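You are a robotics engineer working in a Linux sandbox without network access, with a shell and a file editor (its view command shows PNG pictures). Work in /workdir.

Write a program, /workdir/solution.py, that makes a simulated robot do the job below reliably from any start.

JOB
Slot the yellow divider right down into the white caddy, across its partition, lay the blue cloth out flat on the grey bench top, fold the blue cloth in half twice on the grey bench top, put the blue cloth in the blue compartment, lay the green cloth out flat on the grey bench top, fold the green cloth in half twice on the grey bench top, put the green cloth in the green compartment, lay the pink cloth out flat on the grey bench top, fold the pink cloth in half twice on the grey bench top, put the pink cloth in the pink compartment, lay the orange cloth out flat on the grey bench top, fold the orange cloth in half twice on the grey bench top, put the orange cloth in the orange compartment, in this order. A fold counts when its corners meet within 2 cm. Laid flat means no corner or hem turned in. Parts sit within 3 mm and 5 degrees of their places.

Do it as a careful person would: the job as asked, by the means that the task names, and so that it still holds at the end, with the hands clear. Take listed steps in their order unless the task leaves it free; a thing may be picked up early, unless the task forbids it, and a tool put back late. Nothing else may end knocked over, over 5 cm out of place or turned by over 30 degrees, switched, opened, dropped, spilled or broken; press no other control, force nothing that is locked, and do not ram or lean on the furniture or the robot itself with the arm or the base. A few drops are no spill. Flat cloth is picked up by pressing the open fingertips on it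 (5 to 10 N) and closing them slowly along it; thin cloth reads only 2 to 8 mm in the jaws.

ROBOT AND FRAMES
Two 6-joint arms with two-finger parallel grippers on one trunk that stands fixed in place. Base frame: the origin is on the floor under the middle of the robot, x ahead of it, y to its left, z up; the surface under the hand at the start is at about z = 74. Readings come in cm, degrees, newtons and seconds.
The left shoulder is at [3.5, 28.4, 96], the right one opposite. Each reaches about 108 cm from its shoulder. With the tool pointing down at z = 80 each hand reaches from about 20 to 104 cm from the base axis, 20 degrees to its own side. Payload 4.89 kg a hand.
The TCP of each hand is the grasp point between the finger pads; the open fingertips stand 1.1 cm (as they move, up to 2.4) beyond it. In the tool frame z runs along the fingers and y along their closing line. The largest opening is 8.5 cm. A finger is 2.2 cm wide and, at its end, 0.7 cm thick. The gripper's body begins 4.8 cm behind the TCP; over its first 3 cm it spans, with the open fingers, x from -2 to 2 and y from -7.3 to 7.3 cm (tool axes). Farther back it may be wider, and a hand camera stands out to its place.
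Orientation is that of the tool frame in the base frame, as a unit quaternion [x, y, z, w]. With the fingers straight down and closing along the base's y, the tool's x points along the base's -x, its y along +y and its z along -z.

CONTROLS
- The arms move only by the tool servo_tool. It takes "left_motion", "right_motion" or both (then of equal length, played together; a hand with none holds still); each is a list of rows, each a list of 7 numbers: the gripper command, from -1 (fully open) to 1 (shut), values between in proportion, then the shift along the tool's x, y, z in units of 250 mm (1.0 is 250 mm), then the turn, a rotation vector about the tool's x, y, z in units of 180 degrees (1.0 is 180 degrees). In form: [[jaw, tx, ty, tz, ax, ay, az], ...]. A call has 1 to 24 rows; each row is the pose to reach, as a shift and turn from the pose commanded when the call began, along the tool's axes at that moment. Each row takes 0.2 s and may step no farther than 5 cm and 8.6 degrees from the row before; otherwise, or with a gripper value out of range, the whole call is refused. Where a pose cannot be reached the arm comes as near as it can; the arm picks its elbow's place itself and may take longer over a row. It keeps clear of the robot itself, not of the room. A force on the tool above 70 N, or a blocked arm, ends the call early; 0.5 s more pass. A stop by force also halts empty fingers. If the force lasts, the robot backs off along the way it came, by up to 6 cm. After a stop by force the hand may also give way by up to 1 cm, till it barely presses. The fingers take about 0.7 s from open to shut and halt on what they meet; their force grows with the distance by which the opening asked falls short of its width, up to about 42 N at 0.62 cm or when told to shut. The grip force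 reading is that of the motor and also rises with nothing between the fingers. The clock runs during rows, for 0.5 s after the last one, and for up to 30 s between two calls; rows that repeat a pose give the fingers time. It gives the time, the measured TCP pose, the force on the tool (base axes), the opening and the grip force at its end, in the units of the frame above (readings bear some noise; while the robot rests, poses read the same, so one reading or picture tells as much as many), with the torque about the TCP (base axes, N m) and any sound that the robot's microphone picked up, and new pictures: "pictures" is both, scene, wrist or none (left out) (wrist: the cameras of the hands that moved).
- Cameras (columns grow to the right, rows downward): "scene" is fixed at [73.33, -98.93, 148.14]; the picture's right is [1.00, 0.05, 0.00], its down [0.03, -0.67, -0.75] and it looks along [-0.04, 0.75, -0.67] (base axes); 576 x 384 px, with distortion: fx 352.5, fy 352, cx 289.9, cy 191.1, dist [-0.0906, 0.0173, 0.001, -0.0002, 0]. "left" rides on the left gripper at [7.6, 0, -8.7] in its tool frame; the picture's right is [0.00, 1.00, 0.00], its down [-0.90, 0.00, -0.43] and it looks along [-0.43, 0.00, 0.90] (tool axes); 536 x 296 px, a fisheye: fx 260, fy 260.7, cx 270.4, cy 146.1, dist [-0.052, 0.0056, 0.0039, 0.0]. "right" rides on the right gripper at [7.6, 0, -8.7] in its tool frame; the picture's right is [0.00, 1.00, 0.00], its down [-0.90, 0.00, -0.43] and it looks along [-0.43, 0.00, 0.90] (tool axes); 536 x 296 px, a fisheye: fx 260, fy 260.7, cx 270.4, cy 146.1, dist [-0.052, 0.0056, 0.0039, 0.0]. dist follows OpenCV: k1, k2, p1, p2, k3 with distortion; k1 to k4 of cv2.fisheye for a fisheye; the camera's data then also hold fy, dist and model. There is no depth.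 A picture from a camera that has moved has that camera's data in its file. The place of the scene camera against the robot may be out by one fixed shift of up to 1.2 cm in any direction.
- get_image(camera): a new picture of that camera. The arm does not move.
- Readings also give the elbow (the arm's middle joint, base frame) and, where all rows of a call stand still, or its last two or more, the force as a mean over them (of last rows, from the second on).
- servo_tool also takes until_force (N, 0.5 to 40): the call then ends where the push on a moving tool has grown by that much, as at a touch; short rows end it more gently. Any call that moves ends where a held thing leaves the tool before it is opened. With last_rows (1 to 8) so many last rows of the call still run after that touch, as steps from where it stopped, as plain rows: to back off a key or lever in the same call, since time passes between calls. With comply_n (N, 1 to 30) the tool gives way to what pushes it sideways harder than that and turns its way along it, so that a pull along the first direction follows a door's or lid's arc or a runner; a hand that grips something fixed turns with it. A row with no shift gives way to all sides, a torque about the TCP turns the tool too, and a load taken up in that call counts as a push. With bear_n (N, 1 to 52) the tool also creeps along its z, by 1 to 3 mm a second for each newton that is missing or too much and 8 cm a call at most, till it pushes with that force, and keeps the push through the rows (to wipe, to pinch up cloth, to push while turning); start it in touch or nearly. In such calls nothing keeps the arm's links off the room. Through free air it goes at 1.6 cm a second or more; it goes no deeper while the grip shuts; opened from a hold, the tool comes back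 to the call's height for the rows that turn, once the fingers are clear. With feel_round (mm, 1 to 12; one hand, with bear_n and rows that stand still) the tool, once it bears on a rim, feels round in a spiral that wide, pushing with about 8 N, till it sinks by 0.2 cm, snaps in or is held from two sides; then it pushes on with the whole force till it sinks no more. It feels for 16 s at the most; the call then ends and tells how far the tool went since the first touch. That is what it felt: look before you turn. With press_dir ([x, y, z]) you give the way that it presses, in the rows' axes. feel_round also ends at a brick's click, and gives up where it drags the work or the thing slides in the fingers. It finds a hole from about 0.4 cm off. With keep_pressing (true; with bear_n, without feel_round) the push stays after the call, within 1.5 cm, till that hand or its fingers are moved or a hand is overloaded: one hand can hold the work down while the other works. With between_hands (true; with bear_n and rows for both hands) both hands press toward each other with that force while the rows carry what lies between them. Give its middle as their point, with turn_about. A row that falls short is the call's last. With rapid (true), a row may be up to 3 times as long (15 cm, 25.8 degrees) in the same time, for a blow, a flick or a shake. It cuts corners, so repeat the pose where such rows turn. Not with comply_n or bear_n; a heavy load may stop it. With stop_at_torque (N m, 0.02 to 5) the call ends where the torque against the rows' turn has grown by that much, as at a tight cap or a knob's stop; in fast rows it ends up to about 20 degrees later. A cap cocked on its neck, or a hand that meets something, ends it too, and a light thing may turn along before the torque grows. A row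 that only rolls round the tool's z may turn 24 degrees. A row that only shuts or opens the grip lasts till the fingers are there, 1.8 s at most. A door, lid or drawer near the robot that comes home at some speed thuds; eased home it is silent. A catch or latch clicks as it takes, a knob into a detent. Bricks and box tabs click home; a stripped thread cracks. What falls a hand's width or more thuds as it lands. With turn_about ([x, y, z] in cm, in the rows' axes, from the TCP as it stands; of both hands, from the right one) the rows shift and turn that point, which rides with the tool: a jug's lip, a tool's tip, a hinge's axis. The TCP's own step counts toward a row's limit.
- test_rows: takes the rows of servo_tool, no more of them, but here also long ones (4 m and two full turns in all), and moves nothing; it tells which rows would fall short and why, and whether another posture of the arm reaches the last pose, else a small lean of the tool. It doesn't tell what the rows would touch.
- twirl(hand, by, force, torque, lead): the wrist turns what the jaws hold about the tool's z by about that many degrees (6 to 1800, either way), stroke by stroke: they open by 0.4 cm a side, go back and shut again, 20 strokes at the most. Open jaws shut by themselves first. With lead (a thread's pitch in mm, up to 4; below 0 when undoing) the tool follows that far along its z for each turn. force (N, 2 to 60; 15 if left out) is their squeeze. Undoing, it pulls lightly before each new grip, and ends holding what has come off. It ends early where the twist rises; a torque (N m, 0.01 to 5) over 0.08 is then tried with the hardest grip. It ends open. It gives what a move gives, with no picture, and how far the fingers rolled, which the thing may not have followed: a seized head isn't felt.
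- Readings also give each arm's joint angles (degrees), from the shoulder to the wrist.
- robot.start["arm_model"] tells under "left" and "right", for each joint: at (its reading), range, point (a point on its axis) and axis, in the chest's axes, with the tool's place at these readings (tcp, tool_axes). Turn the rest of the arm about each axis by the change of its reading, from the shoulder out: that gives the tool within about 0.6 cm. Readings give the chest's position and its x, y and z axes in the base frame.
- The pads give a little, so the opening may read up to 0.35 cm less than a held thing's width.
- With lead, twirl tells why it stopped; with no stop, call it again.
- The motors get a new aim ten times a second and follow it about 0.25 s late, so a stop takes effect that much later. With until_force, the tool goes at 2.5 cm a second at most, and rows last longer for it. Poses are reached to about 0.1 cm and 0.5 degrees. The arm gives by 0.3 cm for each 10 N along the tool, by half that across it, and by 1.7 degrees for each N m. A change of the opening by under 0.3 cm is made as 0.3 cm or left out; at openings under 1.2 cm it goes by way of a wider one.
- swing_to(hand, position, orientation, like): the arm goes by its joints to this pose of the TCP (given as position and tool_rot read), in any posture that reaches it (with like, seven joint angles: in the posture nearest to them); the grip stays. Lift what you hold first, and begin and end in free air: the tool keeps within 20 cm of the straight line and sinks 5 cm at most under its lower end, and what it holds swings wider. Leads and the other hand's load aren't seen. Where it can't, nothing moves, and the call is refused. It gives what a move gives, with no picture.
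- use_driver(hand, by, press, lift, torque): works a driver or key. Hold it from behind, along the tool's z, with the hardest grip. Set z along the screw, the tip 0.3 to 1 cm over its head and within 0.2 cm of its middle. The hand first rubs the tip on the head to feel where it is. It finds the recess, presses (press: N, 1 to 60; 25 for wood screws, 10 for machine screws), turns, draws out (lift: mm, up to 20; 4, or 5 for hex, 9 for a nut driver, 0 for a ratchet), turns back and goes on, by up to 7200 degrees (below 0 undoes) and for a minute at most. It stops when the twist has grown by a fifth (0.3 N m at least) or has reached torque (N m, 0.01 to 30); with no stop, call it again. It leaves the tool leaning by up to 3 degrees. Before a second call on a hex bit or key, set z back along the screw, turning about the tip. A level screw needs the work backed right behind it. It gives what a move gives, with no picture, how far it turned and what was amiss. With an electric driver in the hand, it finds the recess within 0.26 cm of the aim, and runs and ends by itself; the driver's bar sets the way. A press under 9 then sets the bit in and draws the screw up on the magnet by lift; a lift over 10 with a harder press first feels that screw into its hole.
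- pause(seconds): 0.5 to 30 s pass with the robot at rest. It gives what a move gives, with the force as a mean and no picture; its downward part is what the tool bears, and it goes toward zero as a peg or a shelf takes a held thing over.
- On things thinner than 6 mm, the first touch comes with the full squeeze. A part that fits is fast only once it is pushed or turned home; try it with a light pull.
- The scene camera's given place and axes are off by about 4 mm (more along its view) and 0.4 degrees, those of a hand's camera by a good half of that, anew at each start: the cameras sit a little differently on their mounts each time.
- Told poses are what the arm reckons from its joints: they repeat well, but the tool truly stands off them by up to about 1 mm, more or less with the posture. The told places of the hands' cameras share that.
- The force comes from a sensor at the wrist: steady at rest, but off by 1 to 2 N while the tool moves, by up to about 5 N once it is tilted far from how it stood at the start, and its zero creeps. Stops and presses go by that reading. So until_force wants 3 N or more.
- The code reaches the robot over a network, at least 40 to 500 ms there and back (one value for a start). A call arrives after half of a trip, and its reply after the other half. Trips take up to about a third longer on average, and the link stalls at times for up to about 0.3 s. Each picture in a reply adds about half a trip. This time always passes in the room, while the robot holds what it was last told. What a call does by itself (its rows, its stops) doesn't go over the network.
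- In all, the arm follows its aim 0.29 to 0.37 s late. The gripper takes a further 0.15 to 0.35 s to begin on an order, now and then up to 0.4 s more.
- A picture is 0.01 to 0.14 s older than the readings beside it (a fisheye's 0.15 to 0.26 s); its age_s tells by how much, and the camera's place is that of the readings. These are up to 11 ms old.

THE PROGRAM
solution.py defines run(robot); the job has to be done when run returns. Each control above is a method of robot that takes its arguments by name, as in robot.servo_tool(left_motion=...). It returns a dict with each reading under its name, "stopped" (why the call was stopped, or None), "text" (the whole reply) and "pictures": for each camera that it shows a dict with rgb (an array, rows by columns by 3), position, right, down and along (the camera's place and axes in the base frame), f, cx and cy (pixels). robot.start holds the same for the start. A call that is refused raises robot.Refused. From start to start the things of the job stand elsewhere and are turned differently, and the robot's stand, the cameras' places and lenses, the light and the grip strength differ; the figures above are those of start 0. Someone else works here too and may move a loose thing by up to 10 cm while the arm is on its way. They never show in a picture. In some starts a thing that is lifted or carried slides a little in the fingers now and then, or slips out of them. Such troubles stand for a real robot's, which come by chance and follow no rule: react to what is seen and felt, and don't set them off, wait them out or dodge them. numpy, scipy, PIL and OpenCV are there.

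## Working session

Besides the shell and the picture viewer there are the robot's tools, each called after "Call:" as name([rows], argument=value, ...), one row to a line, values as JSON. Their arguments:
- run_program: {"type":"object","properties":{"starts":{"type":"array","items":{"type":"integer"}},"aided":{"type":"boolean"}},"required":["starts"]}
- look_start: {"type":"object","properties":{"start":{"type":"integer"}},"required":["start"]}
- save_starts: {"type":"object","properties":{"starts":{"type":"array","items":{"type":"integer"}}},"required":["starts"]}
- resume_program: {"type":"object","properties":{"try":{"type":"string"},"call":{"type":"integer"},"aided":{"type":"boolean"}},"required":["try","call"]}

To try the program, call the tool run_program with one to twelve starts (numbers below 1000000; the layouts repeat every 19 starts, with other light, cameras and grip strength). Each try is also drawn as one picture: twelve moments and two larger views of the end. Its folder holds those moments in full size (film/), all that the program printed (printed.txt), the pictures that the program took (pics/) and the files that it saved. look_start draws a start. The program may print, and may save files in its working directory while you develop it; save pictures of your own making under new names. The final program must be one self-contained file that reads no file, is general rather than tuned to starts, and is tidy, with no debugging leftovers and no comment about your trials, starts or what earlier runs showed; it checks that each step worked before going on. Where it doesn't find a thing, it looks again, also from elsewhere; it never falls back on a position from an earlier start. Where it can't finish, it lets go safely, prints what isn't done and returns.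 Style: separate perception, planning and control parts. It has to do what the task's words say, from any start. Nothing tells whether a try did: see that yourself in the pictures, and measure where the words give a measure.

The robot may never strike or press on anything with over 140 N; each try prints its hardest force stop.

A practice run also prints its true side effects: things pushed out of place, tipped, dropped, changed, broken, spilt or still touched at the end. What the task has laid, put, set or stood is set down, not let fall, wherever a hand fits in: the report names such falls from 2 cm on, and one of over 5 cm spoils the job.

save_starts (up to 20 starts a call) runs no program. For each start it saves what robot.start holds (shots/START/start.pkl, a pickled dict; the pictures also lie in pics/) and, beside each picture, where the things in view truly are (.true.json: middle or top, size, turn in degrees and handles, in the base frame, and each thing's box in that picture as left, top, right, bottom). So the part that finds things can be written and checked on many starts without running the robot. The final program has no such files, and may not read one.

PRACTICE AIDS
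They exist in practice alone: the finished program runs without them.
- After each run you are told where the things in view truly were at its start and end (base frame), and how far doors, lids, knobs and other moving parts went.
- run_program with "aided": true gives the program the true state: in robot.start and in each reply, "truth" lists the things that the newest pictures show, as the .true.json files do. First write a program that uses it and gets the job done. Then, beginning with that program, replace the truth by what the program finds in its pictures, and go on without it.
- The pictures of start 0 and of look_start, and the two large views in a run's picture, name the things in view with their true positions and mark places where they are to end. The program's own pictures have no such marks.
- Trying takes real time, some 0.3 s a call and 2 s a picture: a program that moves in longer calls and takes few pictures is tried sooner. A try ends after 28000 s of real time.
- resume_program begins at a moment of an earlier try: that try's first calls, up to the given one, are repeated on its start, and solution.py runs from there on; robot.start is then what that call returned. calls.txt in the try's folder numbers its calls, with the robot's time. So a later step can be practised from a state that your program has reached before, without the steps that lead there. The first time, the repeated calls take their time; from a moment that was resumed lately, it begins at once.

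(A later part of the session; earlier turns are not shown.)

View /workdir/v/a.png

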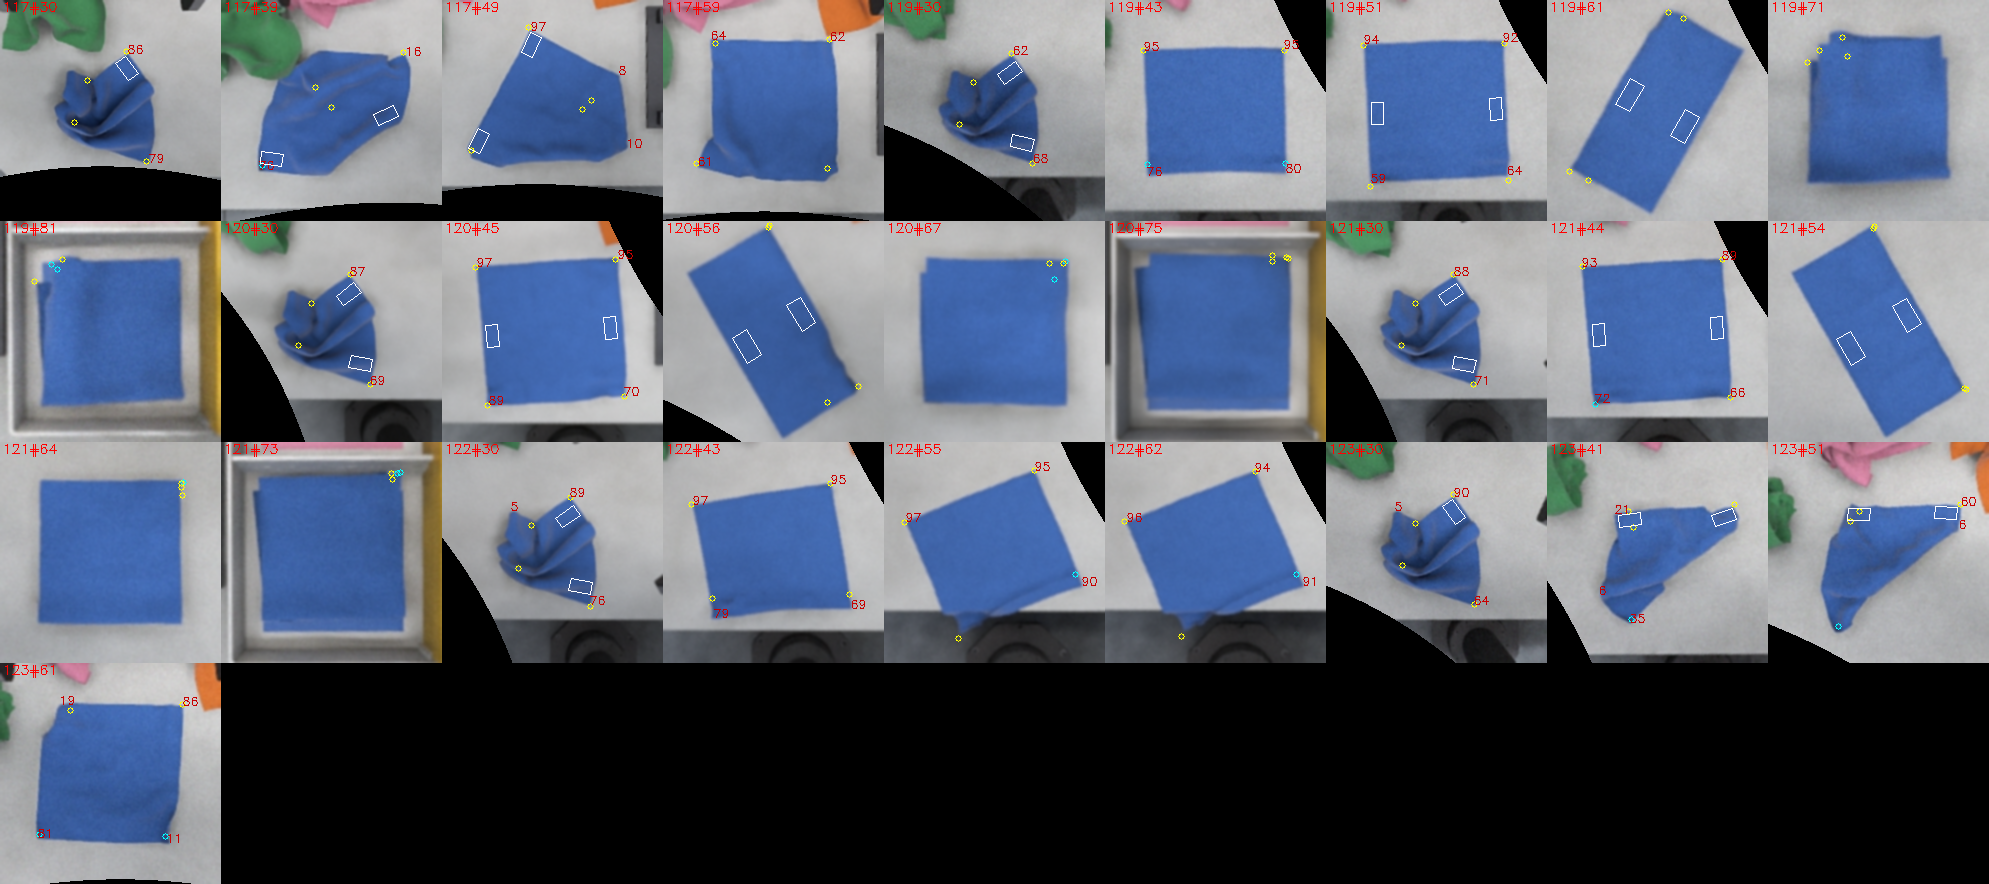

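```bash
cd /workdir && cat src/p2_cloth.py src/p3_plan.py; cat src/dev.py src/dev2.py; cat sheet.py
```

```text
# ---- the cloths and the room on the bench ----------------------------------------------

@dataclass
class Corner:
    """A corner of a cloth's outline."""
    tip: np.ndarray
    ahead: np.ndarray  # the way its side runs, anticlockwise round the cloth
    behind: np.ndarray  # the way its other side runs
    straight: tuple  # how far each of these two sides runs straight
    place: float  # how far along the outline it lies
    promise: float  # how much it looks like one of the cloth's own four corners, lying flat
    pointed: float  # 1 for a right or sharp angle, less for a blunt one


class Cloth:
    """A cloth's outline as seen from above."""

    STEP = 0.2

    def __init__(self, outline, top):
        self.top = top
        outline = ndimage.gaussian_filter1d(outline, 1.5, axis=0, mode="wrap")
        run = np.r_[0, np.cumsum(norm(np.roll(outline, -1, 0) - outline))]
        self.perimeter = run[-1]
        places = np.arange(0, self.perimeter, self.STEP)
        self.outline = np.stack([np.interp(places, run[:-1], c, period=self.perimeter) for c in outline.T], -1)
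        self.area = area(self.outline)
        self.opened = self.area / CLOTH_SIDE ** 2
        self.middle = centroid(self.outline)
        outward = -leftward(unit(np.roll(self.outline, -2, 0) - np.roll(self.outline, 2, 0)))
        self.whole = bool(top.read(top.seen, self.outline + 0.5 * outward).min() > 0.5)
        beside, beyond = (top.read(top.hsv[..., 2], self.outline + gap * outward) for gap in (0.7, 2.0))
        self.shadow = np.clip(1 - beside / (beyond + 1e-6), 0, 0.3)

    def stretch_of(self, index, start, end):
        """The indices of the outline between two distances from one of its points."""
        return (index + np.round(np.linspace(start, end, int(abs(end - start) / self.STEP) + 1) / self.STEP)
                ).astype(int) % len(self.outline)

    def corners(self):
        reach = int(1.6 / self.STEP)
        ahead = np.roll(self.outline, -reach, 0) - self.outline
        before = self.outline - np.roll(self.outline, reach, 0)
        bend = np.degrees(np.arctan2(cross(before, ahead), (before * ahead).sum(1)))
        peaks = (bend > 30) & (bend == ndimage.maximum_filter1d(bend, 2 * reach + 1, mode="wrap"))
        return [self.corner_at(index) for index in np.flatnonzero(peaks)]

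    def corner_at(self, index):
        lines, straight, roughness = [], [], 0.0
        for sense in (1, -1):
            near = self.outline[self.stretch_of(index, 0.8 * sense, 3.8 * sense)]
            point, way = fit_line(near)
            lines.append((point, way))
            roughness = max(roughness, cross(way, near - point).std())
            far = self.outline[self.stretch_of(index, 0.8 * sense, CLOTH_SIDE * sense)] - point
            astray = abs(cross(way, far)) > 0.25 + 0.08 * (far @ way)
            straight.append(0.8 + self.STEP * np.argmax(np.r_[astray, True]))
        (_, ahead), (_, behind) = lines
        angle = np.degrees(np.arctan2(cross(ahead, behind), ahead @ behind)) % 360
        tip = crossing(*lines) if 60 < angle < 135 else self.outline[index]
        blunt = norm(tip - self.outline[index])
        shadow = self.shadow[self.stretch_of(index, -4, 4)].mean()
        doubt = (((angle - 90) / 14) ** 2 + (roughness / 0.11) ** 2 + (max(blunt - 0.4, 0) / 0.7) ** 2
                 + (max(shadow - 0.01, 0) / 0.04) ** 2 + (3 / min(straight)) ** 2)
        return Corner(tip if blunt < 1.2 else self.outline[index], ahead, behind, tuple(straight),
                      index * self.STEP, float(1 / (1 + doubt / 3) ** 2), float(np.clip((145 - angle) / 45, 0, 1)))

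    def frame(self):
        """The corners, anticlockwise, of the four straight sides that fit the outline best."""
        box = rectangle(*bounding_box(self.outline))
        sides = []
        for a, b in zip(box, np.roll(box, -1, 0)):
            point, way = a, unit(b - a)
            share = (self.outline - a) @ way / norm(b - a)
            for tolerance in (1.2, 0.5, 0.3):
                near = (abs(cross(way, self.outline - point)) < tolerance) & (abs(share - 0.5) < 0.4)
                if near.sum() * self.STEP > 0.3 * norm(b - a):
                    point, way = fit_line(self.outline[near][np.argsort(share[near])])
            sides.append((point, way))
        return np.array([crossing(sides[k - 1], sides[k]) for k in range(4)])

    def dents(self, frame):
        """Points along a frame, and how far the cloth falls short of each."""
        shares = np.linspace(0, 1, 12, endpoint=False)[:, None]
        points = np.vstack([a + shares * (b - a) for a, b in zip(frame, np.roll(frame, -1, 0))])
        return points, np.array([-depth_inside(self.outline, point) for point in points])

    def misfit(self, length, width):
        """How far the outline is from a rectangle of this size: the worst side's length and the deepest dent."""
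        frame = self.frame()
        sides = norm(np.roll(frame, -1, 0) - frame)
        return float(abs(sides - [length, width] * 2).max()), float(abs(self.dents(frame)[1]).max())

    def tucks(self):
        """Where a hem or a corner may be turned in: groups of (place on the outline, way outward, depth)."""
        frame = self.frame()
        groups = []
        for k in range(4):
            a, b, c, d = np.roll(frame, -k, 0)
            way, outward = unit(b - a), -leftward(unit(b - a))
            short = CLOTH_SIDE - 0.3 - (norm(c - b) + norm(d - a)) / 2
            aims = [(a + 3.2 * way, outward, short), (b - 3.2 * way, outward, short), ((a + b) / 2, outward, 0)]
            groups.append([self.tuck(*aim) for aim in aims])
        groups.append([self.tuck(corner, unit(corner - frame.mean(0)), 0) for corner in frame])
        return [[tuck for tuck in group if 1.0 < tuck[2] < 8] for group in groups]

    def tuck(self, point, outward, short):
        dent = next((by for by in np.arange(0, 12, 0.2) if depth_inside(self.outline, point - by * outward) > 0), 12)
        return point - dent * outward, outward, dent + np.clip(short, 0, 3) * (short > 1.0)


def fit_line(points):
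    """A point on the line through the points, and the way that they run along it."""
    middle = points.mean(0)
    way = np.linalg.svd(points - middle, full_matrices=False)[2][0]
    return middle, way if way @ (points[-1] - points[0]) >= 0 else -way


def crossing(first, second):
    (p, u), (q, v) = first, second
    return p + u * cross(q - p, v) / cross(u, v)


def find_cloth(view, colour, z, near, ignore=None):
    """The cloth of a colour near a place, or None. What lies in the polygon 'ignore' is left out."""
    top = TopView(view, z, near, 30, 0.12)
    wanted = ~top.filled(ignore) if ignore is not None else True
    core = top.mask(colour) & wanted
    rough = top.outlines(core, 25)
    if not rough:
        return None
    patch = top.filled(rough[0])
    hue, saturation = COLOURS[colour][0], np.median(top.hsv[..., 1][patch & core])
    mask = (abs(wrap(top.hsv[..., 0] - hue)) < COLOURS[colour][1] + 4) & (top.hsv[..., 1] > 0.5 * saturation)
    mask &= ndimage.binary_dilation(patch, iterations=12) & wanted
    return Cloth(top.outlines(ndimage.binary_closing(mask | patch & ndimage.binary_erosion(patch, iterations=4),
                                                     iterations=2), 0)[0], top)


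class BenchMap:
    """What covers the bench, kept up to date from the pictures."""

    CENTRE, HALF, CELL = (65.0, 0.0), 70, 0.5
    BLOCKED, BARE = -2, -1

    def __init__(self):
        steps = np.arange(int(2 * self.HALF / self.CELL) + 1) * self.CELL - self.HALF
        self.xy = self.CENTRE + np.stack(np.meshgrid(steps, steps, indexing="ij"), -1)
        self.cover = np.full(self.xy.shape[:2], self.BLOCKED)

    def update(self, view, bench_z, caddy_outline):
        top = TopView(view, bench_z, self.CENTRE, self.HALF, self.CELL)
        seen = top.seen & (norm(self.xy - view.position[:2]) < view.position[2] - bench_z)
        cover = np.where((top.hsv[..., 1] < 0.14) & (top.hsv[..., 2] > 0.64), self.BARE, self.BLOCKED)
        for index, colour in enumerate(CLOTHS):
            cloth = ndimage.binary_opening(top.mask(colour), iterations=2)
            cover[ndimage.binary_fill_holes(ndimage.binary_dilation(cloth, iterations=2))] = index
        cover[top.filled(caddy_outline)] = self.BLOCKED
        self.cover[seen] = cover[seen]

    def place_of(self, colour):
        patches, count = ndimage.label(self.cover == CLOTHS.index(colour))
        sizes = np.bincount(patches.ravel())[1:] * self.CELL ** 2
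        return self.xy[patches == 1 + np.argmax(sizes)].mean(0) if count and sizes.max() > 30 else None

    def forget(self, colour):
        self.cover[self.cover == CLOTHS.index(colour)] = self.BARE

    def hindrance(self, colour):
        """How much each cell is in this cloth's way: other cloths less so than hard things and the bench's end."""
        other_cloth = (self.cover >= 0) & (self.cover != CLOTHS.index(colour))
        return np.float32(other_cloth + 2.0 * ndimage.binary_opening(self.cover == self.BLOCKED, iterations=2))


# ======================================================================================
# Planning
# ======================================================================================

CAMERA_IN_TOOL = np.array([7.6, 0.0, -8.7])
FINGERTIP_HALF_SIZE = np.array([1.1, 0.7])
FINGER_RISE = 1.3  # how far the fingertips draw back as they open


@dataclass(frozen=True)
class Pose:
    """A pose of a hand. At yaw 0 and lean 0 the fingers point down and close along the base's y;
    a positive lean swings them away from the hand's camera."""
    position: np.ndarray
    yaw: float = 0.0
    lean: float = 0.0
    opening: float = FULL_OPENING
    roll: float = 0.0

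    @property
    def axes(self):
        return turn("ZYX", [self.yaw, -self.lean, self.roll]) @ np.diag([-1.0, 1.0, -1.0])

    @property
    def xy(self):
        return self.position[:2]

    @property
    def tips(self):
        return self.position + (FINGERTIP - FINGER_RISE * (self.opening / FULL_OPENING) ** 2) * self.axes[:, 2]

    def but(self, **changes):
        return replace(self, **changes)

    def at(self, xy=None, z=None):
        return self.but(position=at_height(self.xy if xy is None else xy, self.position[2] if z is None else z))

    def raised(self, by):
        return self.at(z=self.position[2] + by)

    def toward(self, other, share):
        return Pose(*(a + share * (b - a) for a, b in zip(vars(self).values(), vars(other).values())))


def touching(xy, z, yaw, opening=0.0, tilt=(0.0, 0.0)):
    """The pose that has the fingertips over a place and their lowest edge at a height.

    'tilt' points the way that the wrist leans; its length is the angle.
    """
    pose = Pose(at_height(xy, z), yaw, -direction(yaw) @ tilt, opening, -leftward(direction(yaw)) @ tilt)
    edge = abs(pose.axes[2, :2]) @ (FINGERTIP_HALF_SIZE + [0, opening / 2])
    return pose.but(position=2 * pose.position - pose.tips).raised(edge)


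def viewpoint(xy, z, yaw=0.0, lean=-14.0):
    """The pose that puts the hand's camera over a place, which then shows clear of the fingers."""
    pose = Pose(at_height(xy, z), yaw, lean)
    return pose.but(position=pose.position - pose.axes @ CAMERA_IN_TOOL)


class Reach:
    """A simple model of the two arms: what they reach and how near they come to each other."""

    def __init__(self, start):
        self.bench_z = NOMINAL_BENCH_Z
        self.base = {}
        for hand in HANDS:
            model = start["arm_model"][hand]
            joints = np.array(model["point"]) + start["chest position"]
            tcp = np.array(model["tcp"]) + start["chest position"]
            sideways = np.array(model["axis"][1])
            in_plane = joints - np.outer(joints @ sideways, sideways)
            self.base[hand] = joints[0]
            self.length = norm(in_plane[3] - in_plane[1]) + norm(in_plane[4] - in_plane[3])
            self.offset = abs((joints[5] - joints[0]) @ sideways)
            self.hand_length = abs((joints[5] - tcp) @ model["axis"][6])
            self.wrist_length = abs((joints[6] - joints[5]) @ model["axis"][5])

    def wrist(self, pose):
        return pose.position - self.hand_length * pose.axes[:, 2]

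    def bearing(self, hand, xy):
        """The heading of the arm's plane; the hand can turn nearly half a turn either way from it."""
        ray = np.asarray(xy)[:2] - self.base[hand][:2]
        return heading(ray) + SIDE[hand] * np.degrees(np.arcsin(min(1.0, self.offset / norm(ray))))

    def spare(self, hand, pose):
        """How much of the arm's length is left over in this pose."""
        ray = self.wrist(pose) - self.base[hand]
        forward = np.sqrt(max(norm(ray[:2]) ** 2 - self.offset ** 2, 0.0)) - self.wrist_length
        return self.length - np.hypot(forward, ray[2])

    def reaches(self, hand, pose):
        wrist = self.wrist(pose)
        return (wrist[0] > self.base[hand][0] + 15 and self.spare(hand, pose) > 2.5
                and abs(pose.yaw - self.bearing(hand, wrist)) < 165)

    def allows(self, *stages):
        return all(all(self.reaches(*item) for item in poses.items()) and self.gap(self.with_rests(poses)) > 1.5
                   for poses in stages)

    def passes(self, first, last):
        """Whether the arms keep clear of each other on the straight way between two pairs of poses."""
        least = min(1.5, self.gap(first) - 0.3)
        return all(self.gap({hand: first[hand].toward(last[hand], share) for hand in HANDS}) > least
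                   for share in np.linspace(0.1, 1, 10))

    def drawn_in(self, hand, pose):
        """The pose, moved toward the arm's base as far as it takes to reach it with ease."""
        for _ in range(60):
            if self.spare(hand, pose) > 4:
                break
            pose = pose.at(pose.xy + unit(self.base[hand][:2] - pose.xy))
        return pose

    def balls(self, hand, pose):
        """Middles and radii of balls that cover the hand, its camera, the wrist and the forearm."""
        wrist = self.wrist(pose)
        forward = at_height(direction(self.bearing(hand, wrist)), 0)
        outward = SIDE[hand] * at_height(leftward(forward), 0)
        bend = wrist - self.wrist_length * forward
        spread = 2.0 + pose.opening / 3
        in_tool = [(0, pose.opening / 2, 0), (0, -pose.opening / 2, 0), (0, spread, -6), (0, -spread, -6),
                   CAMERA_IN_TOOL, (0, 0, -12), (0, 0, -18)]
        on_arm = [wrist, (wrist + bend) / 2, bend, bend + 6 * outward]
        on_arm += [bend + self.offset * outward - back * forward for back in (0, 8, 16)]
        middles = np.vstack([pose.position + np.array(in_tool) @ pose.axes.T, on_arm])
        return middles, np.array([2.0, 2.0, 2.8, 2.8, 3.2, 4.8, 4.8] + [5.0] * len(on_arm))

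    def gap(self, poses):
        """The least distance between the two arms."""
        (a, radii_a), (b, radii_b) = (self.balls(hand, poses[hand]) for hand in HANDS)
        return float((norm(a[:, None] - b) - radii_a[:, None] - radii_b).min())

    def rest(self, hand, yaw=0.0):
        """A pose out of the way of the other hand and of its camera."""
        return Pose(at_height(self.base[hand][:2] + [40.0, SIDE[hand] * 8.0], self.bench_z + 30),
                    float(np.clip(yaw, -120, 120)))

    def with_rests(self, poses, now=None):
        return {hand: poses.get(hand) or self.rest(hand, now[hand].yaw if now else 0.0) for hand in HANDS}

    def route(self, now, goals):
        """The stages that take the hands to goals, over the things on the bench and round each other."""
        goals = self.with_rests(goals, now)
        clear = self.bench_z + FINGERTIP + 7
        first, last = ({hand: pose.at(z=max(pose.position[2], clear)) for hand, pose in poses.items()}
                       for poses in (now, goals))
        ways = [[]] + [[{**first, hand: last[hand]}] for hand in HANDS]
        for hand in HANDS:
            aside = self.rest(hand, first[hand].yaw)
            ways.append([{**first, hand: aside}, {**last, hand: aside}])
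        apart = [self.with_rests({}, poses) for poses in (first, last)]
        via = next((via for via in ways if all(map(self.passes, [first] + via, via + [last]))), apart)
        stages = [first]
        for stage in (*via, last):
            midway = {hand: stages[-1][hand].toward(stage[hand], 0.5) for hand in HANDS}
            if min(self.spare(*item) for item in midway.items()) < 2.5:
                stages.append({hand: self.drawn_in(hand, pose) for hand, pose in midway.items()})
            stages.append(stage)
        return stages + [goals]

    def lookout(self, hand, xy, z, yaw):
        """The pose, turned as little as may be from a yaw, from which a hand looks down on a place."""
        wished = [viewpoint(xy, z, angle) for angle in range(-120, 121, 30)]
        options = [(self.drawn_in(hand, pose), pose) for pose in wished]
        return min(((norm(pose.xy - wish.xy) + abs(pose.yaw - yaw) / 30, pose) for pose, wish in options
                    if self.allows({hand: pose})), key=lambda option: option[0], default=(np.inf, None))



# ---- dev only
import time as _time, pickle as _pickle, traceback as _tb
_LOG = open("log.txt", "w"); _T0 = _time.time(); TRUTH = {}; _N = [0]
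def print(*x):
    _LOG.write(" ".join(map(str, x)) + "\n"); _LOG.flush()
np.set_printoptions(precision=2, suppress=True, linewidth=200)
def which(robot):
    x, y, _ = TRUTH["white cloth caddy"]["centre"]; return round(x - 64), round(y + 42)
def _note(r):
    t = r.get("truth")
    if t:
        for x in (t.get("things") if isinstance(t, dict) else t): TRUTH[x["name"]] = x
class Spy:
    def __init__(s, robot):
        s._r = robot; s.start = robot.start; s.Refused = robot.Refused; _note(robot.start); s.last = robot.start
    def __getattr__(s, name):
        def call(**kw):
            _N[0] += 1
            r = getattr(s._r, name)(**kw); _note(r)
            who = ">".join(f.name for f in _tb.extract_stack()[-7:-1] if f.name not in ("play", "move", "go", "<module>", "_run_code", "_run_module_as_main", "run", "wrapped"))
            if name == "get_image":
                p = r["pictures"][kw["camera"]]
                _pickle.dump(dict(pic=p, cam=kw["camera"], truth=dict(TRUTH), who=who), open(f"v{_N[0]:04d}.pkl", "wb"))
                print(f"  #{_N[0]} {who} {kw['camera']}")
            elif name == "test_rows": print(f"  #{_N[0]} test", len(kw.get("left_motion", [])), r["text"][:300].replace("\n", " | "))
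            elif "clock" in r:
                hs = [h for h in HANDS if h + "_motion" in kw]
                extra = [e for e in r["text"].split("chest axes")[-1].split("\n")[1:] if not e.startswith("truth")]
                print(f"  #{_N[0]} {_time.time()-_T0:.0f}s t={r['clock']} {who}", *[f"| {h[0]} {r[h+'_position']} F{r.get(h+'_mean force', r[h+'_contact_force'])} w{r[h+'_gripper_width']} g{r[h+'_grip_force']}" for h in hs], *([">>", extra] if extra else []))
            return r
        return call
def show(name):
    t = TRUTH.get(name)
    if t: print("TRUE", name, *([t["own_corners"], t["lies_open"], t["top_z"]] if "own_corners" in t else [t["centre"], t["yaw"], t.get("tilt")]))

def dist(name):
    t = TRUTH.get(name + " cloth")
    if not t: return "?"
    c = np.array(t["own_corners"]); return f"{[round(float(norm(c[i, :2] - c[j, :2])), 1) for i, j in ((0, 1), (1, 2), (2, 3), (3, 0), (0, 2), (1, 3))]} {(c[:, 2] - 74).round(1)} {t['lies_open']} top{round(t['top_z'] - 74, 1)}".replace(",", "")
_see = Job.see_cloth
def see_cloth(self, colour, height=48, thickness=0.15, near=None):
    c = _see(self, colour, height, thickness, near); fr = c.frame()
    if thickness < 0.3 and c.opened < 0.7: print("SEE", _N[0], colour, thickness, "|", f"t{self.arms.reply['clock']:.0f}", round(c.opened, 2)); return c
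    print("SEE", _N[0], colour, thickness, "|", f"t{self.arms.reply['clock']:.0f}", norm(np.roll(fr, -1, 0) - fr).round(1), abs(c.dents(fr)[1]).max().round(1), "| T", dist(colour)); return c
Job.see_cloth = see_cloth
_choose = Job.choose
def choose(self, plans):
    n = _N[0]; t = _time.process_time(); p = _choose(self, plans)
    print("PLAN", n, repr([(h[0], *[round(float(x), 1) for x in (*q.tips[:2], q.yaw, q.lean)]) for h, q in p.grips.items()]), "|", len(p.grips), P["lay"] if p.free > 15 else [P[k] for k in P if k[-1] == "2"] if p.free < 10.5 else "", f"way{heading(p.track.way):.0f} tilt{p.tilt} splay{p.track.splay:.0f} tests{_N[0] - n} {_time.process_time() - t:.1f}s"); return p
Job.choose = choose
_pinch = Hands.pinch
def pinch(self, poses, *a, **k):
    r = _pinch(self, poses, *a, **k); print("W", [self.arms.width(h) for h in poses]); return r
Hands.pinch = pinch
_stretch = Hands.stretch
def stretch(self, *a):
    r = _stretch(self, *a); print("SPAN", round(r.track.span, 1)); return r
Hands.stretch = stretch
def vary(): pass
import sys,ast
from tv import *
run=sys.argv[1]; cols=int(sys.argv[2]) if len(sys.argv)>2 else 9; only=sys.argv[3].split(',') if len(sys.argv)>3 else None; T=[]
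quiet=len(sys.argv)>4
for d in sorted(glob.glob(f'runs/{run}' if 'start' in run else f'runs/{run}_*')):
    if not quiet: print('\n==',d[5:],end='')
    L=open(d+'/log.txt').read().split('\n'); plans={int(l.split()[1]):ast.literal_eval(l.split(' ',2)[2].split('|')[0]) for l in L if l.startswith('PLAN')}
    for l in L:
        if l.startswith('  #') or not l: continue
        if l.startswith('PLAN'): l='>'+l.split('|')[1]
        if not quiet: print(('\n' if l.startswith(('SEE','VAR')) else '')+' '.join(l.replace(',','').split()).replace('[ ','[').replace('SEE ',''),end=' ')
        if l.startswith('SEE'):
            _,n,cl,th=l.split()[:4]; n=int(n); th=float(th)
            if only and str(th) not in only and cl not in only: continue
            f=f'{d}/v{n:04d}.pkl'; x=load(f); t=x['truth'].get(cl+' cloth')
            c=find_cloth(x['view'],cl,74+th,t['centre'] if t else x['view'].position,CAD(x['truth']) if th<1 else None)
            half=20 if th<.3 else 15 if th<.6 else 10
            top=TopView(x['view'],74+th,c.middle if c else x['view'].position,half,half/110); im,px=draw(top)
            for k,p in enumerate(t['own_corners'] if t else []): cv2.circle(im,px(p),3,(0,255,255) if p[2]<74.9 else (255,255,0),1)
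            if c and th<.3:
                for k in c.corners():
                    if k.promise>0.05: cv2.putText(im,f"{k.promise*100:.0f}",px(k.tip),0,0.4,(0,0,200),1)
            for h,a,b,yaw,_ in plans.get(n,[]): cv2.polylines(im,[np.array([px(q) for q in rectangle((a,b),yaw,2.2,4)])],True,(255,255,255))
            cv2.putText(im,f"{d.split('start')[1]}#{n}",(2,11),0,0.45,(0,0,255),1); T.append(im)
if T: mont(T,'v/a.png',cols,1)
```

```bash
cd /workdir && cat src/p0_head.py src/p1_percep.py; cat mock.py tv.py
```

```text
"""Slots the divider into the caddy, then lays out, folds and puts away four cloths.

Parts: geometry, perception, planning, control and the job itself. Units: cm, degrees, newtons.
"""
import itertools
from dataclasses import dataclass, replace

import cv2
import numpy as np
from scipy import ndimage
from scipy.optimize import least_squares
from scipy.spatial.transform import Rotation

HANDS = ("left", "right")
SIDE = {"left": 1.0, "right": -1.0}
OTHER = {"left": "right", "right": "left"}
CLOTHS = ("blue", "green", "pink", "orange")

NOMINAL_BENCH_Z = 74.0
FULL_OPENING = 8.5
FINGERTIP = 2.4  # how far the shut fingertips stand beyond the TCP

# The caddy in its own frame, whose x runs along the divider's slot.
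CADDY_SIDE, CADDY_HEIGHT, CADDY_FLOOR = 34.0, 4.0, 0.45
LABEL_SIDE = 13.0
LABELS = {"blue": (-8.4, 8.4), "green": (-8.4, -8.4), "pink": (8.4, 8.4), "orange": (8.4, -8.4)}
DIVIDER_SIZE = np.array([33.0, 0.4, 5.2])
CLOTH_SIDE = 25.5


class Trouble(Exception):
    """A step did not go as planned."""


# ======================================================================================
# Geometry
# ======================================================================================

def turn(axis, degrees):
    return Rotation.from_euler(axis, degrees, degrees=True).as_matrix()


def norm(v):
    return np.linalg.norm(v, axis=-1)


def unit(v):
    v = np.asarray(v, float)
    return v / (norm(v)[..., None] + 1e-12)


def heading(v):
    return float(np.degrees(np.arctan2(v[1], v[0])))


def direction(degrees):
    return np.array([np.cos(np.radians(degrees)), np.sin(np.radians(degrees))])


def leftward(v):
    return np.stack([-v[..., 1], v[..., 0]], -1)


def cross(a, b):
    return a[..., 0] * b[..., 1] - a[..., 1] * b[..., 0]


def wrap(angle, period=360.0, about=0.0):
    return (angle - about + period / 2) % period - period / 2 + about


def at_height(xy, z):
    xy = np.asarray(xy, float)[..., :2]
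    return np.concatenate([xy, np.full(xy.shape[:-1] + (1,), z)], -1)


def rectangle(centre, yaw, length, width):
    """The corners of a rectangle, anticlockwise."""
    u = direction(yaw)
    signs = np.array([[1, 1], [-1, 1], [-1, -1], [1, -1]]) / 2
    return np.asarray(centre)[:2] + (signs * [length, width]) @ np.array([u, leftward(u)])


# ======================================================================================
# Perception
# ======================================================================================

# Hue, hue tolerance, least saturation and least brightness of each colour, with the bench balanced to white.
COLOURS = {"blue": (222, 17, 0.3, 0.42), "green": (135, 35, 0.17, 0.17), "pink": (336, 22, 0.17, 0.25),
           "orange": (17, 13, 0.33, 0.3), "yellow": (43, 11, 0.38, 0.17)}


class View:
    """One picture together with the model of its camera."""

    def __init__(self, picture, tint, mount_error=None):
        self.data = picture
        self.place(np.zeros(6) if mount_error is None else mount_error)
        rgb = picture["rgb"].astype(np.float32) / np.float32(tint)
        hsv = cv2.cvtColor(cv2.GaussianBlur(rgb, (0, 0), 1.0), cv2.COLOR_RGB2HSV)
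        grey = hsv[..., 2][hsv[..., 1] < 0.12]
        self.rgb = rgb / np.float32(max(np.percentile(grey, 90), 40.0) if grey.size else 180.0)

    @staticmethod
    def tint_of(picture):
        """The camera's colour cast, taken from the bright colourless surfaces."""
        rgb = cv2.GaussianBlur(picture["rgb"].astype(np.float32), (0, 0), 1.5).reshape(-1, 3)
        pale = rgb[(np.ptp(rgb, axis=1) < 0.28 * rgb.max(1)) & (rgb.max(1) < 250)]
        bright = pale[pale.sum(1) >= np.percentile(pale.sum(1), 80)]
        return np.median(bright / bright.mean(1, keepdims=True), axis=0)

    def place(self, mount_error):
        """Sets the camera's pose: the told one, shifted and turned in the camera's own axes."""
        axes = np.array([self.data[key] for key in ("right", "down", "along")], float)
        self.position = np.asarray(self.data["position"], float) + mount_error[:3] @ axes
        self.axes = Rotation.from_rotvec(mount_error[3:], degrees=True).as_matrix() @ axes

    def project(self, points):
        d = self.data
        k = d["dist"]
        q = (np.asarray(points, float) - self.position) @ self.axes.T
        radius = np.hypot(q[..., 0], q[..., 1]) + 1e-9
        angle = np.arctan2(radius, q[..., 2])
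        if d["model"] == "fisheye":
            bent = angle * np.polyval([k[3], k[2], k[1], k[0], 1], angle ** 2)
        else:
            plain = np.tan(np.minimum(angle, 1.2))
            bent = plain * np.polyval([k[4], k[1], k[0], 1], plain ** 2)
        return q[..., :2] * (bent / radius)[..., None] * [d["f"], d["fy"]] + [d["cx"], d["cy"]]

    def sees(self, pixels, margin=2):
        rows, columns = self.rgb.shape[:2]
        inside = np.all((pixels >= margin) & (pixels <= [columns - 1 - margin, rows - 1 - margin]), -1)
        if self.data["model"] == "fisheye":
            inside &= norm(pixels - [self.data["cx"], self.data["cy"]]) < columns / 2 - 8
        return inside

    def behind_fingers(self, pixels):
        """Which pixels of a hand's camera the wide open fingers cover."""
        u, v = np.moveaxis((pixels - [self.data["cx"], self.data["cy"]]) / self.data["f"], -1, 0)
        covered = (v > 0.5) | (v > 0.13) & (abs(u) > 0.28) & (abs(u) < 0.25 + 1.8 * v)
        return covered & (self.data["model"] == "fisheye")

    def sample(self, pixels):
        pixels = pixels.astype(np.float32)
        return cv2.remap(self.rgb, pixels[..., 0], pixels[..., 1], cv2.INTER_LINEAR)

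    def share_of(self, colour, points):
        """How many of the points that are in view show a colour."""
        pixels = self.project(points)
        pixels = pixels[self.sees(pixels)]
        return has_colour(cv2.cvtColor(self.sample(pixels[None]), cv2.COLOR_RGB2HSV), colour).mean() if len(pixels) else 0


def has_colour(hsv, colour):
    hue, tolerance, saturation, brightness = COLOURS[colour]
    return (abs(wrap(hsv[..., 0] - hue)) < tolerance) & (hsv[..., 1] > saturation) & (hsv[..., 2] > brightness)


class TopView:
    """A picture redrawn on a level plane; the first index runs along x, the second along y."""

    def __init__(self, view, z, centre, half, cell):
        self.cell = cell
        self.origin = np.asarray(centre, float)[:2] - half
        steps = np.arange(int(round(2 * half / cell)) + 1) * cell
        self.xy = self.origin + np.stack(np.meshgrid(steps, steps, indexing="ij"), -1)
        pixels = view.project(at_height(self.xy, z))
        self.seen = view.sees(pixels) & ~view.behind_fingers(pixels)
        self.rgb = cv2.GaussianBlur(view.sample(pixels), (0, 0), 0.8) * view.sees(pixels)[..., None]
        self.hsv = cv2.cvtColor(self.rgb, cv2.COLOR_RGB2HSV)

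    def mask(self, colour):
        return has_colour(self.hsv, colour)

    def read(self, layer, points):
        index = np.moveaxis((np.asarray(points) - self.origin) / self.cell, -1, 0)
        return ndimage.map_coordinates(layer.astype(np.float32), index, order=1)

    def filled(self, polygon):
        points = np.round((polygon - self.origin) / self.cell).astype(np.int32)[:, ::-1]
        return cv2.fillPoly(np.zeros(self.seen.shape, np.uint8), [points.copy()], 1) > 0

    def outlines(self, mask, least_area):
        """The outlines of a mask's patches in the base frame: anticlockwise, the largest first."""
        contours, _ = cv2.findContours(mask.astype(np.uint8), cv2.RETR_EXTERNAL, cv2.CHAIN_APPROX_NONE)
        found = [self.origin + c[:, 0, ::-1] * self.cell for c in contours
                 if cv2.contourArea(c) * self.cell ** 2 >= least_area]
        return sorted((p if area(p) > 0 else p[::-1] for p in found), key=area, reverse=True)


def area(polygon):
    return float(cross(polygon, np.roll(polygon, -1, 0)).sum() / 2)


def centroid(polygon):
    following = np.roll(polygon, -1, 0)
    return ((polygon + following) * cross(polygon, following)[:, None]).sum(0) / (6 * area(polygon))


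def bounding_box(points):
    """Middle, yaw of the long side, length and width of the smallest rectangle round the points."""
    centre, (a, b), yaw = cv2.minAreaRect(np.asarray(points, np.float32))
    return np.array(centre), (yaw if a >= b else yaw + 90), max(a, b), min(a, b)


def depth_inside(polygon, point):
    return cv2.pointPolygonTest(np.asarray(polygon, np.float32), (float(point[0]), float(point[1])), True)


# ---- the caddy and the divider ---------------------------------------------------------

@dataclass
class Placed:
    """Where a rigid thing is: its reference point, its turn about the vertical and how far its x axis dips."""
    position: np.ndarray
    yaw: float
    dip: float = 0.0

    def to_base(self, points):
        return self.position + np.asarray(points, float) @ turn("ZY", [self.yaw, self.dip]).T

    def to_own(self, points):
        return (np.asarray(points, float) - self.position) @ turn("ZY", [self.yaw, self.dip])


def spot_caddy(view, bench_z):
    """Finds the caddy roughly from the pattern of its labels; the position is that of its floor."""
    top = TopView(view, bench_z + CADDY_FLOOR, (65, 0), 90, 0.4)
    patches = []
    for colour in LABELS:
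        for outline in top.outlines(top.mask(colour), 70):
            middle, _, length, width = bounding_box(outline)
            if 10 < length < 15 and width > 8:
                patches.append((colour, middle))
    for count in (4, 3):
        for chosen in itertools.combinations(patches, count):
            if len({colour for colour, _ in chosen}) < count:
                continue
            model = np.array([LABELS[colour] for colour, _ in chosen])
            seen = np.array([middle for _, middle in chosen])
            a, b = model - model.mean(0), seen - seen.mean(0)
            yaw = heading([(a * b).sum(), cross(a, b).sum()])
            offsets = seen - model @ turn("z", yaw)[:2, :2].T
            if norm(offsets - offsets.mean(0)).max() < 2.0:
                return Placed(at_height(offsets.mean(0), bench_z + CADDY_FLOOR), yaw)
    return None


def find_edges(view, points, outward, colour, reach, by_colour):
    """Looks across the expected rim of a coloured thing for the place where it borders on grey.

    Gives which of the points have such an edge, the edges' pixels and their normals in the picture.
    """
    pixels = view.project(points)
    steps = np.arange(-reach - 4, reach + 4.01, 0.25)
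    along = np.array([-1.0, 0.0, 1.0])[:, None, None, None] * leftward(outward)[:, None]
    grid = pixels[:, None] + steps[:, None] * outward[:, None] + along
    rgb = np.mean([view.sample(g) for g in grid], axis=0)
    hsv = cv2.cvtColor(rgb, cv2.COLOR_RGB2HSV)
    coloured = has_colour(hsv, colour)
    grey = (hsv[..., 1] < 0.2) & (hsv[..., 2] > 0.35)
    signal = rgb[..., 1] - rgb[..., 2] if by_colour else -rgb[..., 1]
    found, edges = [], []
    for i in np.flatnonzero(view.sees(grid[1]).all(1)):
        ends = 16 + np.flatnonzero(coloured[i, 16:-17] & ~coloured[i, 17:-16])
        if len(ends) == 0:
            continue
        k = ends[-1]
        if coloured[i, k - 15:k - 3].all() and grey[i, k + 10:k + 16].all():
            inner, outer = signal[i, k - 15:k - 9].mean(), signal[i, k + 10:k + 16].mean()
            if inner - outer > 0.08:
                covered = (signal[i, k - 9:k + 10] - outer) / (inner - outer)
                found.append(i)
                edges.append(pixels[i] + (steps[k - 9] + 0.25 * (covered.sum() - 0.5)) * outward[i])
    return np.array(found, int), np.reshape(edges, (-1, 2)), outward[found]


def rim_edges(view, placed, rim, colour, reach, by_colour=False):
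    """Edge measurements along a closed rim that is given by its corners in a thing's own frame."""
    points, tangents = [], []
    for a, b in zip(rim, np.roll(rim, -1, 0)):
        for t in np.arange(0.7, norm(b - a) - 0.6, 0.5):
            points.append(a + t * unit(b - a))
            tangents.append(unit(b - a))
    points = np.array(points)
    pixels = view.project(placed.to_base(points))
    outward = leftward(unit(view.project(placed.to_base(points + 0.1 * np.array(tangents))) - pixels))
    outward *= -np.sign(area(view.project(placed.to_base(rim))))
    found, edges, normals = find_edges(view, placed.to_base(points), outward, colour, reach, by_colour)
    return view, points[found], edges, normals


def fit_edges(measure, placed, leeway, reaches, least, calibrated=()):
    """Fits a thing's pose to edges that are measured ever closer to where they are expected.

    'leeway' tells how far each of the pose's numbers may be out. The error of the camera's mount is fitted too
    for the views in 'calibrated'. Gives the pose and that error.
    """
    first = np.r_[placed.position, placed.yaw, placed.dip, 0.0, np.zeros(6 if calibrated else 0)]
    leeway = np.r_[leeway, 1.0, [0.3] * (len(first) - 6)]

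    def misfit(x):
        for view in calibrated:
            view.place(x[6:])
        pixels = np.concatenate([((view.project(Placed(x[:3], *x[3:5]).to_base(points)) - edges) * normals).sum(1)
                                 for view, points, edges, normals in measurements]) + x[5]
        return np.r_[np.arcsinh(2 * pixels) / 2, 0.3 * (x - first) / leeway]

    best = first
    for reach in reaches:
        measurements = measure(Placed(best[:3], *best[3:5]), reach)
        if sum(len(measurement[1]) for measurement in measurements) < least:
            raise Trouble("a thing is not where it was expected")
        best = least_squares(misfit, best).x
    if np.percentile(abs(misfit(best)), 85) > 0.9:
        raise Trouble("the pictures of a thing disagree")
    return Placed(best[:3], *best[3:5]), best[6:]


def measure_caddy(views, caddy, calibrate=False, height_leeway=0.001):
    """Fits the labels' edges. Gives the caddy's pose and, if asked, the camera's error on its mount."""
    def measure(placed, reach):
        return [rim_edges(view, placed, at_height(rectangle(middle, 0, LABEL_SIDE, LABEL_SIDE), 0), colour, reach)
                for view in views for colour, middle in LABELS.items()]

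    return fit_edges(measure, caddy, [50, 50, height_leeway, 50, 0.001], (14, 5, 2), 40 * len(views),
                     views if calibrate else ())


BOX_CORNERS = np.array(list(itertools.product((-0.5, 0.5), repeat=3)))


def spot_divider(view, top_z):
    """Finds the upright divider roughly; the position is that of its middle."""
    top = TopView(view, top_z, view.position, 70, 0.15)
    yellow = cv2.morphologyEx(top.mask("yellow").astype(np.uint8), cv2.MORPH_OPEN, np.ones((3, 3), np.uint8))
    for outline in top.outlines(yellow, 8):
        middle, yaw, length, width = bounding_box(outline)
        away = leftward(direction(yaw))
        away *= np.sign(away @ (middle - view.position[:2]))
        crest = outline[(outline - middle) @ away > width / 2 - 0.8]
        span = (crest - middle) @ direction(yaw)
        if abs(np.ptp(span) - DIVIDER_SIZE[0]) < 2.5:
            middle = middle + away * (width - DIVIDER_SIZE[1]) / 2 + direction(yaw) * (span.max() + span.min()) / 2
            return Placed(at_height(middle, top_z - DIVIDER_SIZE[2] / 2), yaw)
    return None


def measure_divider(views, divider, leeway=(5, 5, 1, 10, 0.001), reaches=(8, 3)):
    """Fits the divider's silhouette."""
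    corners = BOX_CORNERS * DIVIDER_SIZE

    def measure(placed, reach):
        measurements = []
        for view in views:
            rays = (placed.to_base(corners) - view.position) @ view.axes.T
            hull = cv2.convexHull(np.float32(rays[:, :2] / rays[:, 2:]), returnPoints=False)[:, 0]
            measurements.append(rim_edges(view, placed, corners[hull], "yellow", reach, by_colour=True))
        return measurements

    return fit_edges(measure, divider, leeway, reaches, 30)[0]


"""Kinematic stand-in for the robot: runs solution.py to catch coding slips."""
import sys,os,pickle,copy,runpy,numpy as np,cv2
from scipy.spatial.transform import Rotation as R
S=int(sys.argv[1]); start=pickle.load(open(f'/workdir/shots/{S}/start.pkl','rb'))
OFF=np.array([(0,0),(0,5),(-5,0),(-15,0),(-10,0),(-5,0),(0,10),(5,0),(0,5),(-10,5),(0,0),(0,-5),(-10,0),(5,5),(5,5),(-5,0),(-10,5),(-10,-5),(5,-10)][S])
os.makedirs('/tmp/mock',exist_ok=True); os.chdir('/tmp/mock'); sys.path.insert(0,'/workdir'); import solution as L
rng=np.random.default_rng(S)
COL=dict(blue=(70,105,185),green=(75,150,95),pink=(205,125,155),orange=(200,105,55),yellow=(200,150,30))
cad=np.array([64,-42])+OFF; W={'div':L.Placed(np.r_[cad+[0,21],77.2],0.)}
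cl={c:L.rectangle(np.array(p)+OFF,a,19,11) for c,p,a in(('blue',(55,20),80),('green',(76,32),30),('pink',(86,10),70),('orange',(87,-11),100))}
def render(pic):
    v=L.View.__new__(L.View); v.data=pic; v.place(np.zeros(6)); im=np.full((pic['rgb'].shape[0]*3,pic['rgb'].shape[1]*3,3),60,np.uint8)
    def poly(P,c,hull=False):
        Q=np.vstack([np.linspace(a,b,40) for a,b in zip(P,np.roll(P,-1,0))]); cv2.fillPoly(im,[np.round((v.project(Q)*3+1)*8).astype(np.int32)],c,cv2.LINE_8,3)
    poly(L.at_height(L.rectangle(np.array([78,0])+OFF,0,70,140),74),(180,180,180))
    for c,m in L.LABELS.items():
        poly(L.at_height(L.rectangle(cad+m,0,13,13),74.45),COL[c]); poly(L.at_height(L.rectangle(cad+m,0,1.5,7),74.45),(200,200,200))
    poly(L.at_height(L.rectangle(cad+[0,21],0,22,5),74.5),(50,50,50))
    for c,P in cl.items(): poly(L.at_height(P,74.2),COL[c])
    B=W['div'].to_base(L.BOX_CORNERS*L.DIVIDER_SIZE)
    for f in((0,1,5,4),(2,3,7,6),(1,3,7,5)): poly(B[list(f)],COL['yellow'])
    return cv2.resize(im,None,fx=1/3,fy=1/3,interpolation=cv2.INTER_AREA)
class Robot:
    class Refused(Exception): pass
    def __init__(s):
        s.shut={}; s.r=dict(start); s.start=start; s.Rm={h:R.from_quat(start[h+'_tool_rot']).as_matrix() for h in L.HANDS}
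        start['truth']=[dict(name='white cloth caddy',centre=[*cad,76],yaw=0)]
        for p in start['pictures'].values(): p['rgb']=render(p)
    def servo_tool(s,**k):
        r=dict(s.r); r['stopped']=None; r['pictures']={}; n=set()
        for h in L.HANDS:
            if h+'_motion' not in k: continue
            rows=np.array(k[h+'_motion']); n.add(len(rows)); assert 1<=len(rows)<=24 and len(n)==1 and abs(rows[:,0]).max()<=1
            p0,R0=np.array(r[h+'_position']),s.Rm[h]; pp,Rp=p0,R0; j=list(r[h+'_joint angles'])
            for row in rows:
                p=p0+R0@row[1:4]*25; Rn=R0@R.from_rotvec(row[4:]*np.pi).as_matrix(); rv=R.from_matrix(Rp.T@Rn).as_rotvec(degrees=True)
                assert np.linalg.norm(p-pp)<=5 and (np.linalg.norm(rv)<=8.6 or np.linalg.norm(rv[:2])<1e-3 and abs(rv[2])<24),(p-pp,rv)
                assert not(row[0]<1 and s.shut.get(h) and p[2]>83 and 'force' not in str(s.r.get('stopped')) and s.shut[h]=='pinch'),'opened in the air'
                s.shut[h]=row[0]==1 and ('pinch' if 'bear_n' in k and rows[0,0]<1 else s.shut.get(h) or 1)
                j[-1]+=L.SIDE[h]*L.wrap(L.heading(Rn[:,0])-L.heading(Rp[:,0])); pp,Rp=p,Rn
            s.Rm[h]=Rp; r[h+'_position']=pp.round(2).tolist(); r[h+'_tool_rot']=R.from_matrix(Rp).as_quat().tolist(); r[h+'_joint angles']=j
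            r[h+'_gripper_width']=max((1-rows[-1,0])*4.25,0.4)
        r['clock']=round(r['clock']+0.2*len(rows)+0.9,1)
        if k.get('until_force') in (4,8.5): r['right_position'][2]+=1; r['stopped']='force'
        if k.get('until_force')==3 and len(k)==3: r['stopped']='force'
        s.r=r; return r
    def test_rows(s,**k): assert len(k['left_motion'])<=24; return dict(text='ok',stopped=None)
    def pause(s,seconds): return s.r
    def get_image(s,camera):
        p=dict(start['pictures'][camera])
        if camera!='scene':
            M=s.Rm[camera]; p.update(position=s.r[camera+'_position']+M@[7.6,0,-8.7],right=M@[0,1,0],down=M@[-.903,0,-.43],along=M@[-.43,0,.903])
        p['rgb']=render(p); return dict(pictures={camera:p})
def hook(name,f):
    o=getattr(L.Hands,name)
    def w(self,*a,**k): r=o(self,*a,**k); f(*a); return r
    setattr(L.Hands,name,w)
def put(p,back,l,w,c=None):
    t=p.track; m=np.mean([g.xy for g in p.grips.values()],0); c=max(cl,key=lambda c:L.depth_inside(cl[c],m))
    cl[c]=L.rectangle(t.origin[:2]-back*t.way,L.heading(t.way),l,w); W['c']=c
hook('spread',lambda p:put(p,p.free-12.7,*([rng.choice([25.3,22.7]),25.3] if len(p.grips)==2 else [24,14])))
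hook('fold',lambda p,*a:put(p,p.free-5.7,12.7+3*(rng.random()<0.2*(len(sys.argv)>2)),25.3 if p.track.span>15 else 12.7))
hook('stow',lambda p,*a:put(p,p.free-6,12.7,12.7))
hook('slot',lambda *a:W.update(div=L.Placed(np.r_[cad,77.0],0.)))
def stroked(t,*a):
    if 'c' in W and 540<abs(L.area(cl[W['c']])) and rng.random()<0.4: cl[W['c']]=L.rectangle(cl[W['c']].mean(0),0,25.3,25.3)
hook('stroke',stroked)
rb=Robot(); L.run(rb); print('clock',rb.r['clock'])
import sys,pickle,glob,numpy as np,cv2
from lib import *
from mont import mont
def load(f):
    d=pickle.load(open(f,'rb')); d['view']=View(d['pic'],View.tint_of(d['pic'])); return d
def draw(top,sc=1):
    im=np.clip(top.rgb[::-1,::-1,::-1]*190,0,255).astype(np.uint8).copy()
    im=cv2.resize(im,None,fx=sc,fy=sc,interpolation=cv2.INTER_CUBIC); n=top.rgb.shape[0]
    px=lambda p:(int((n-1-(p[1]-top.origin[1])/top.cell)*sc),int((n-1-(p[0]-top.origin[0])/top.cell)*sc))
    return im,px
def tile(f,cl,half=20,cell=0.125,z=74.5):
    d=load(f); t=d['truth'][cl+' cloth']
    top=TopView(d['view'],z,t['centre'],half,cell); im,px=draw(top)
    for k,c in enumerate(t['own_corners']):
        cv2.circle(im,px(c),3,(0,255,255),1); cv2.putText(im,f"{k}:{c[2]-74:.1f}",px(c),0,0.4,(0,255,255),1)
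    cv2.putText(im,f[5:-4],(2,10),0,0.4,(255,255,255),1)
    return im
CAD=lambda t: rectangle(t['white cloth caddy']['centre'],0,35,35) if 'white cloth caddy' in t else None
def ctile(f,cl,half=16,cell=0.12,d=None,label=None):
    d=d or load(f); t=d['truth'][cl+' cloth']
    c=find_cloth(d['view'],cl,74.15,t['centre'],CAD(d['truth']))
    top=TopView(d['view'],74.15,c.middle if c else t['centre'],half,cell); im,px=draw(top)
    for k,p in enumerate(t['own_corners']):
        cv2.circle(im,px(p),4,(0,255,255) if p[2]<74.9 else (255,255,0),1)
    if c:
        for p in c.outline[::3]: cv2.circle(im,px(p),0,(0,0,0),1)
        for k in c.corners():
            if k.promise>0.03:
                for w in (k.ahead,k.behind): cv2.line(im,px(k.tip),px(k.tip+2.5*w),(0,0,255),1)
                cv2.putText(im,f"{k.promise*100:.0f}",px(k.tip),0,0.45,(0,0,200),1)
    cv2.putText(im,label or f[5:-4]+('' if c and c.whole else ' CUT'),(2,10),0,0.4,(0,0,0),1)
    return im
```

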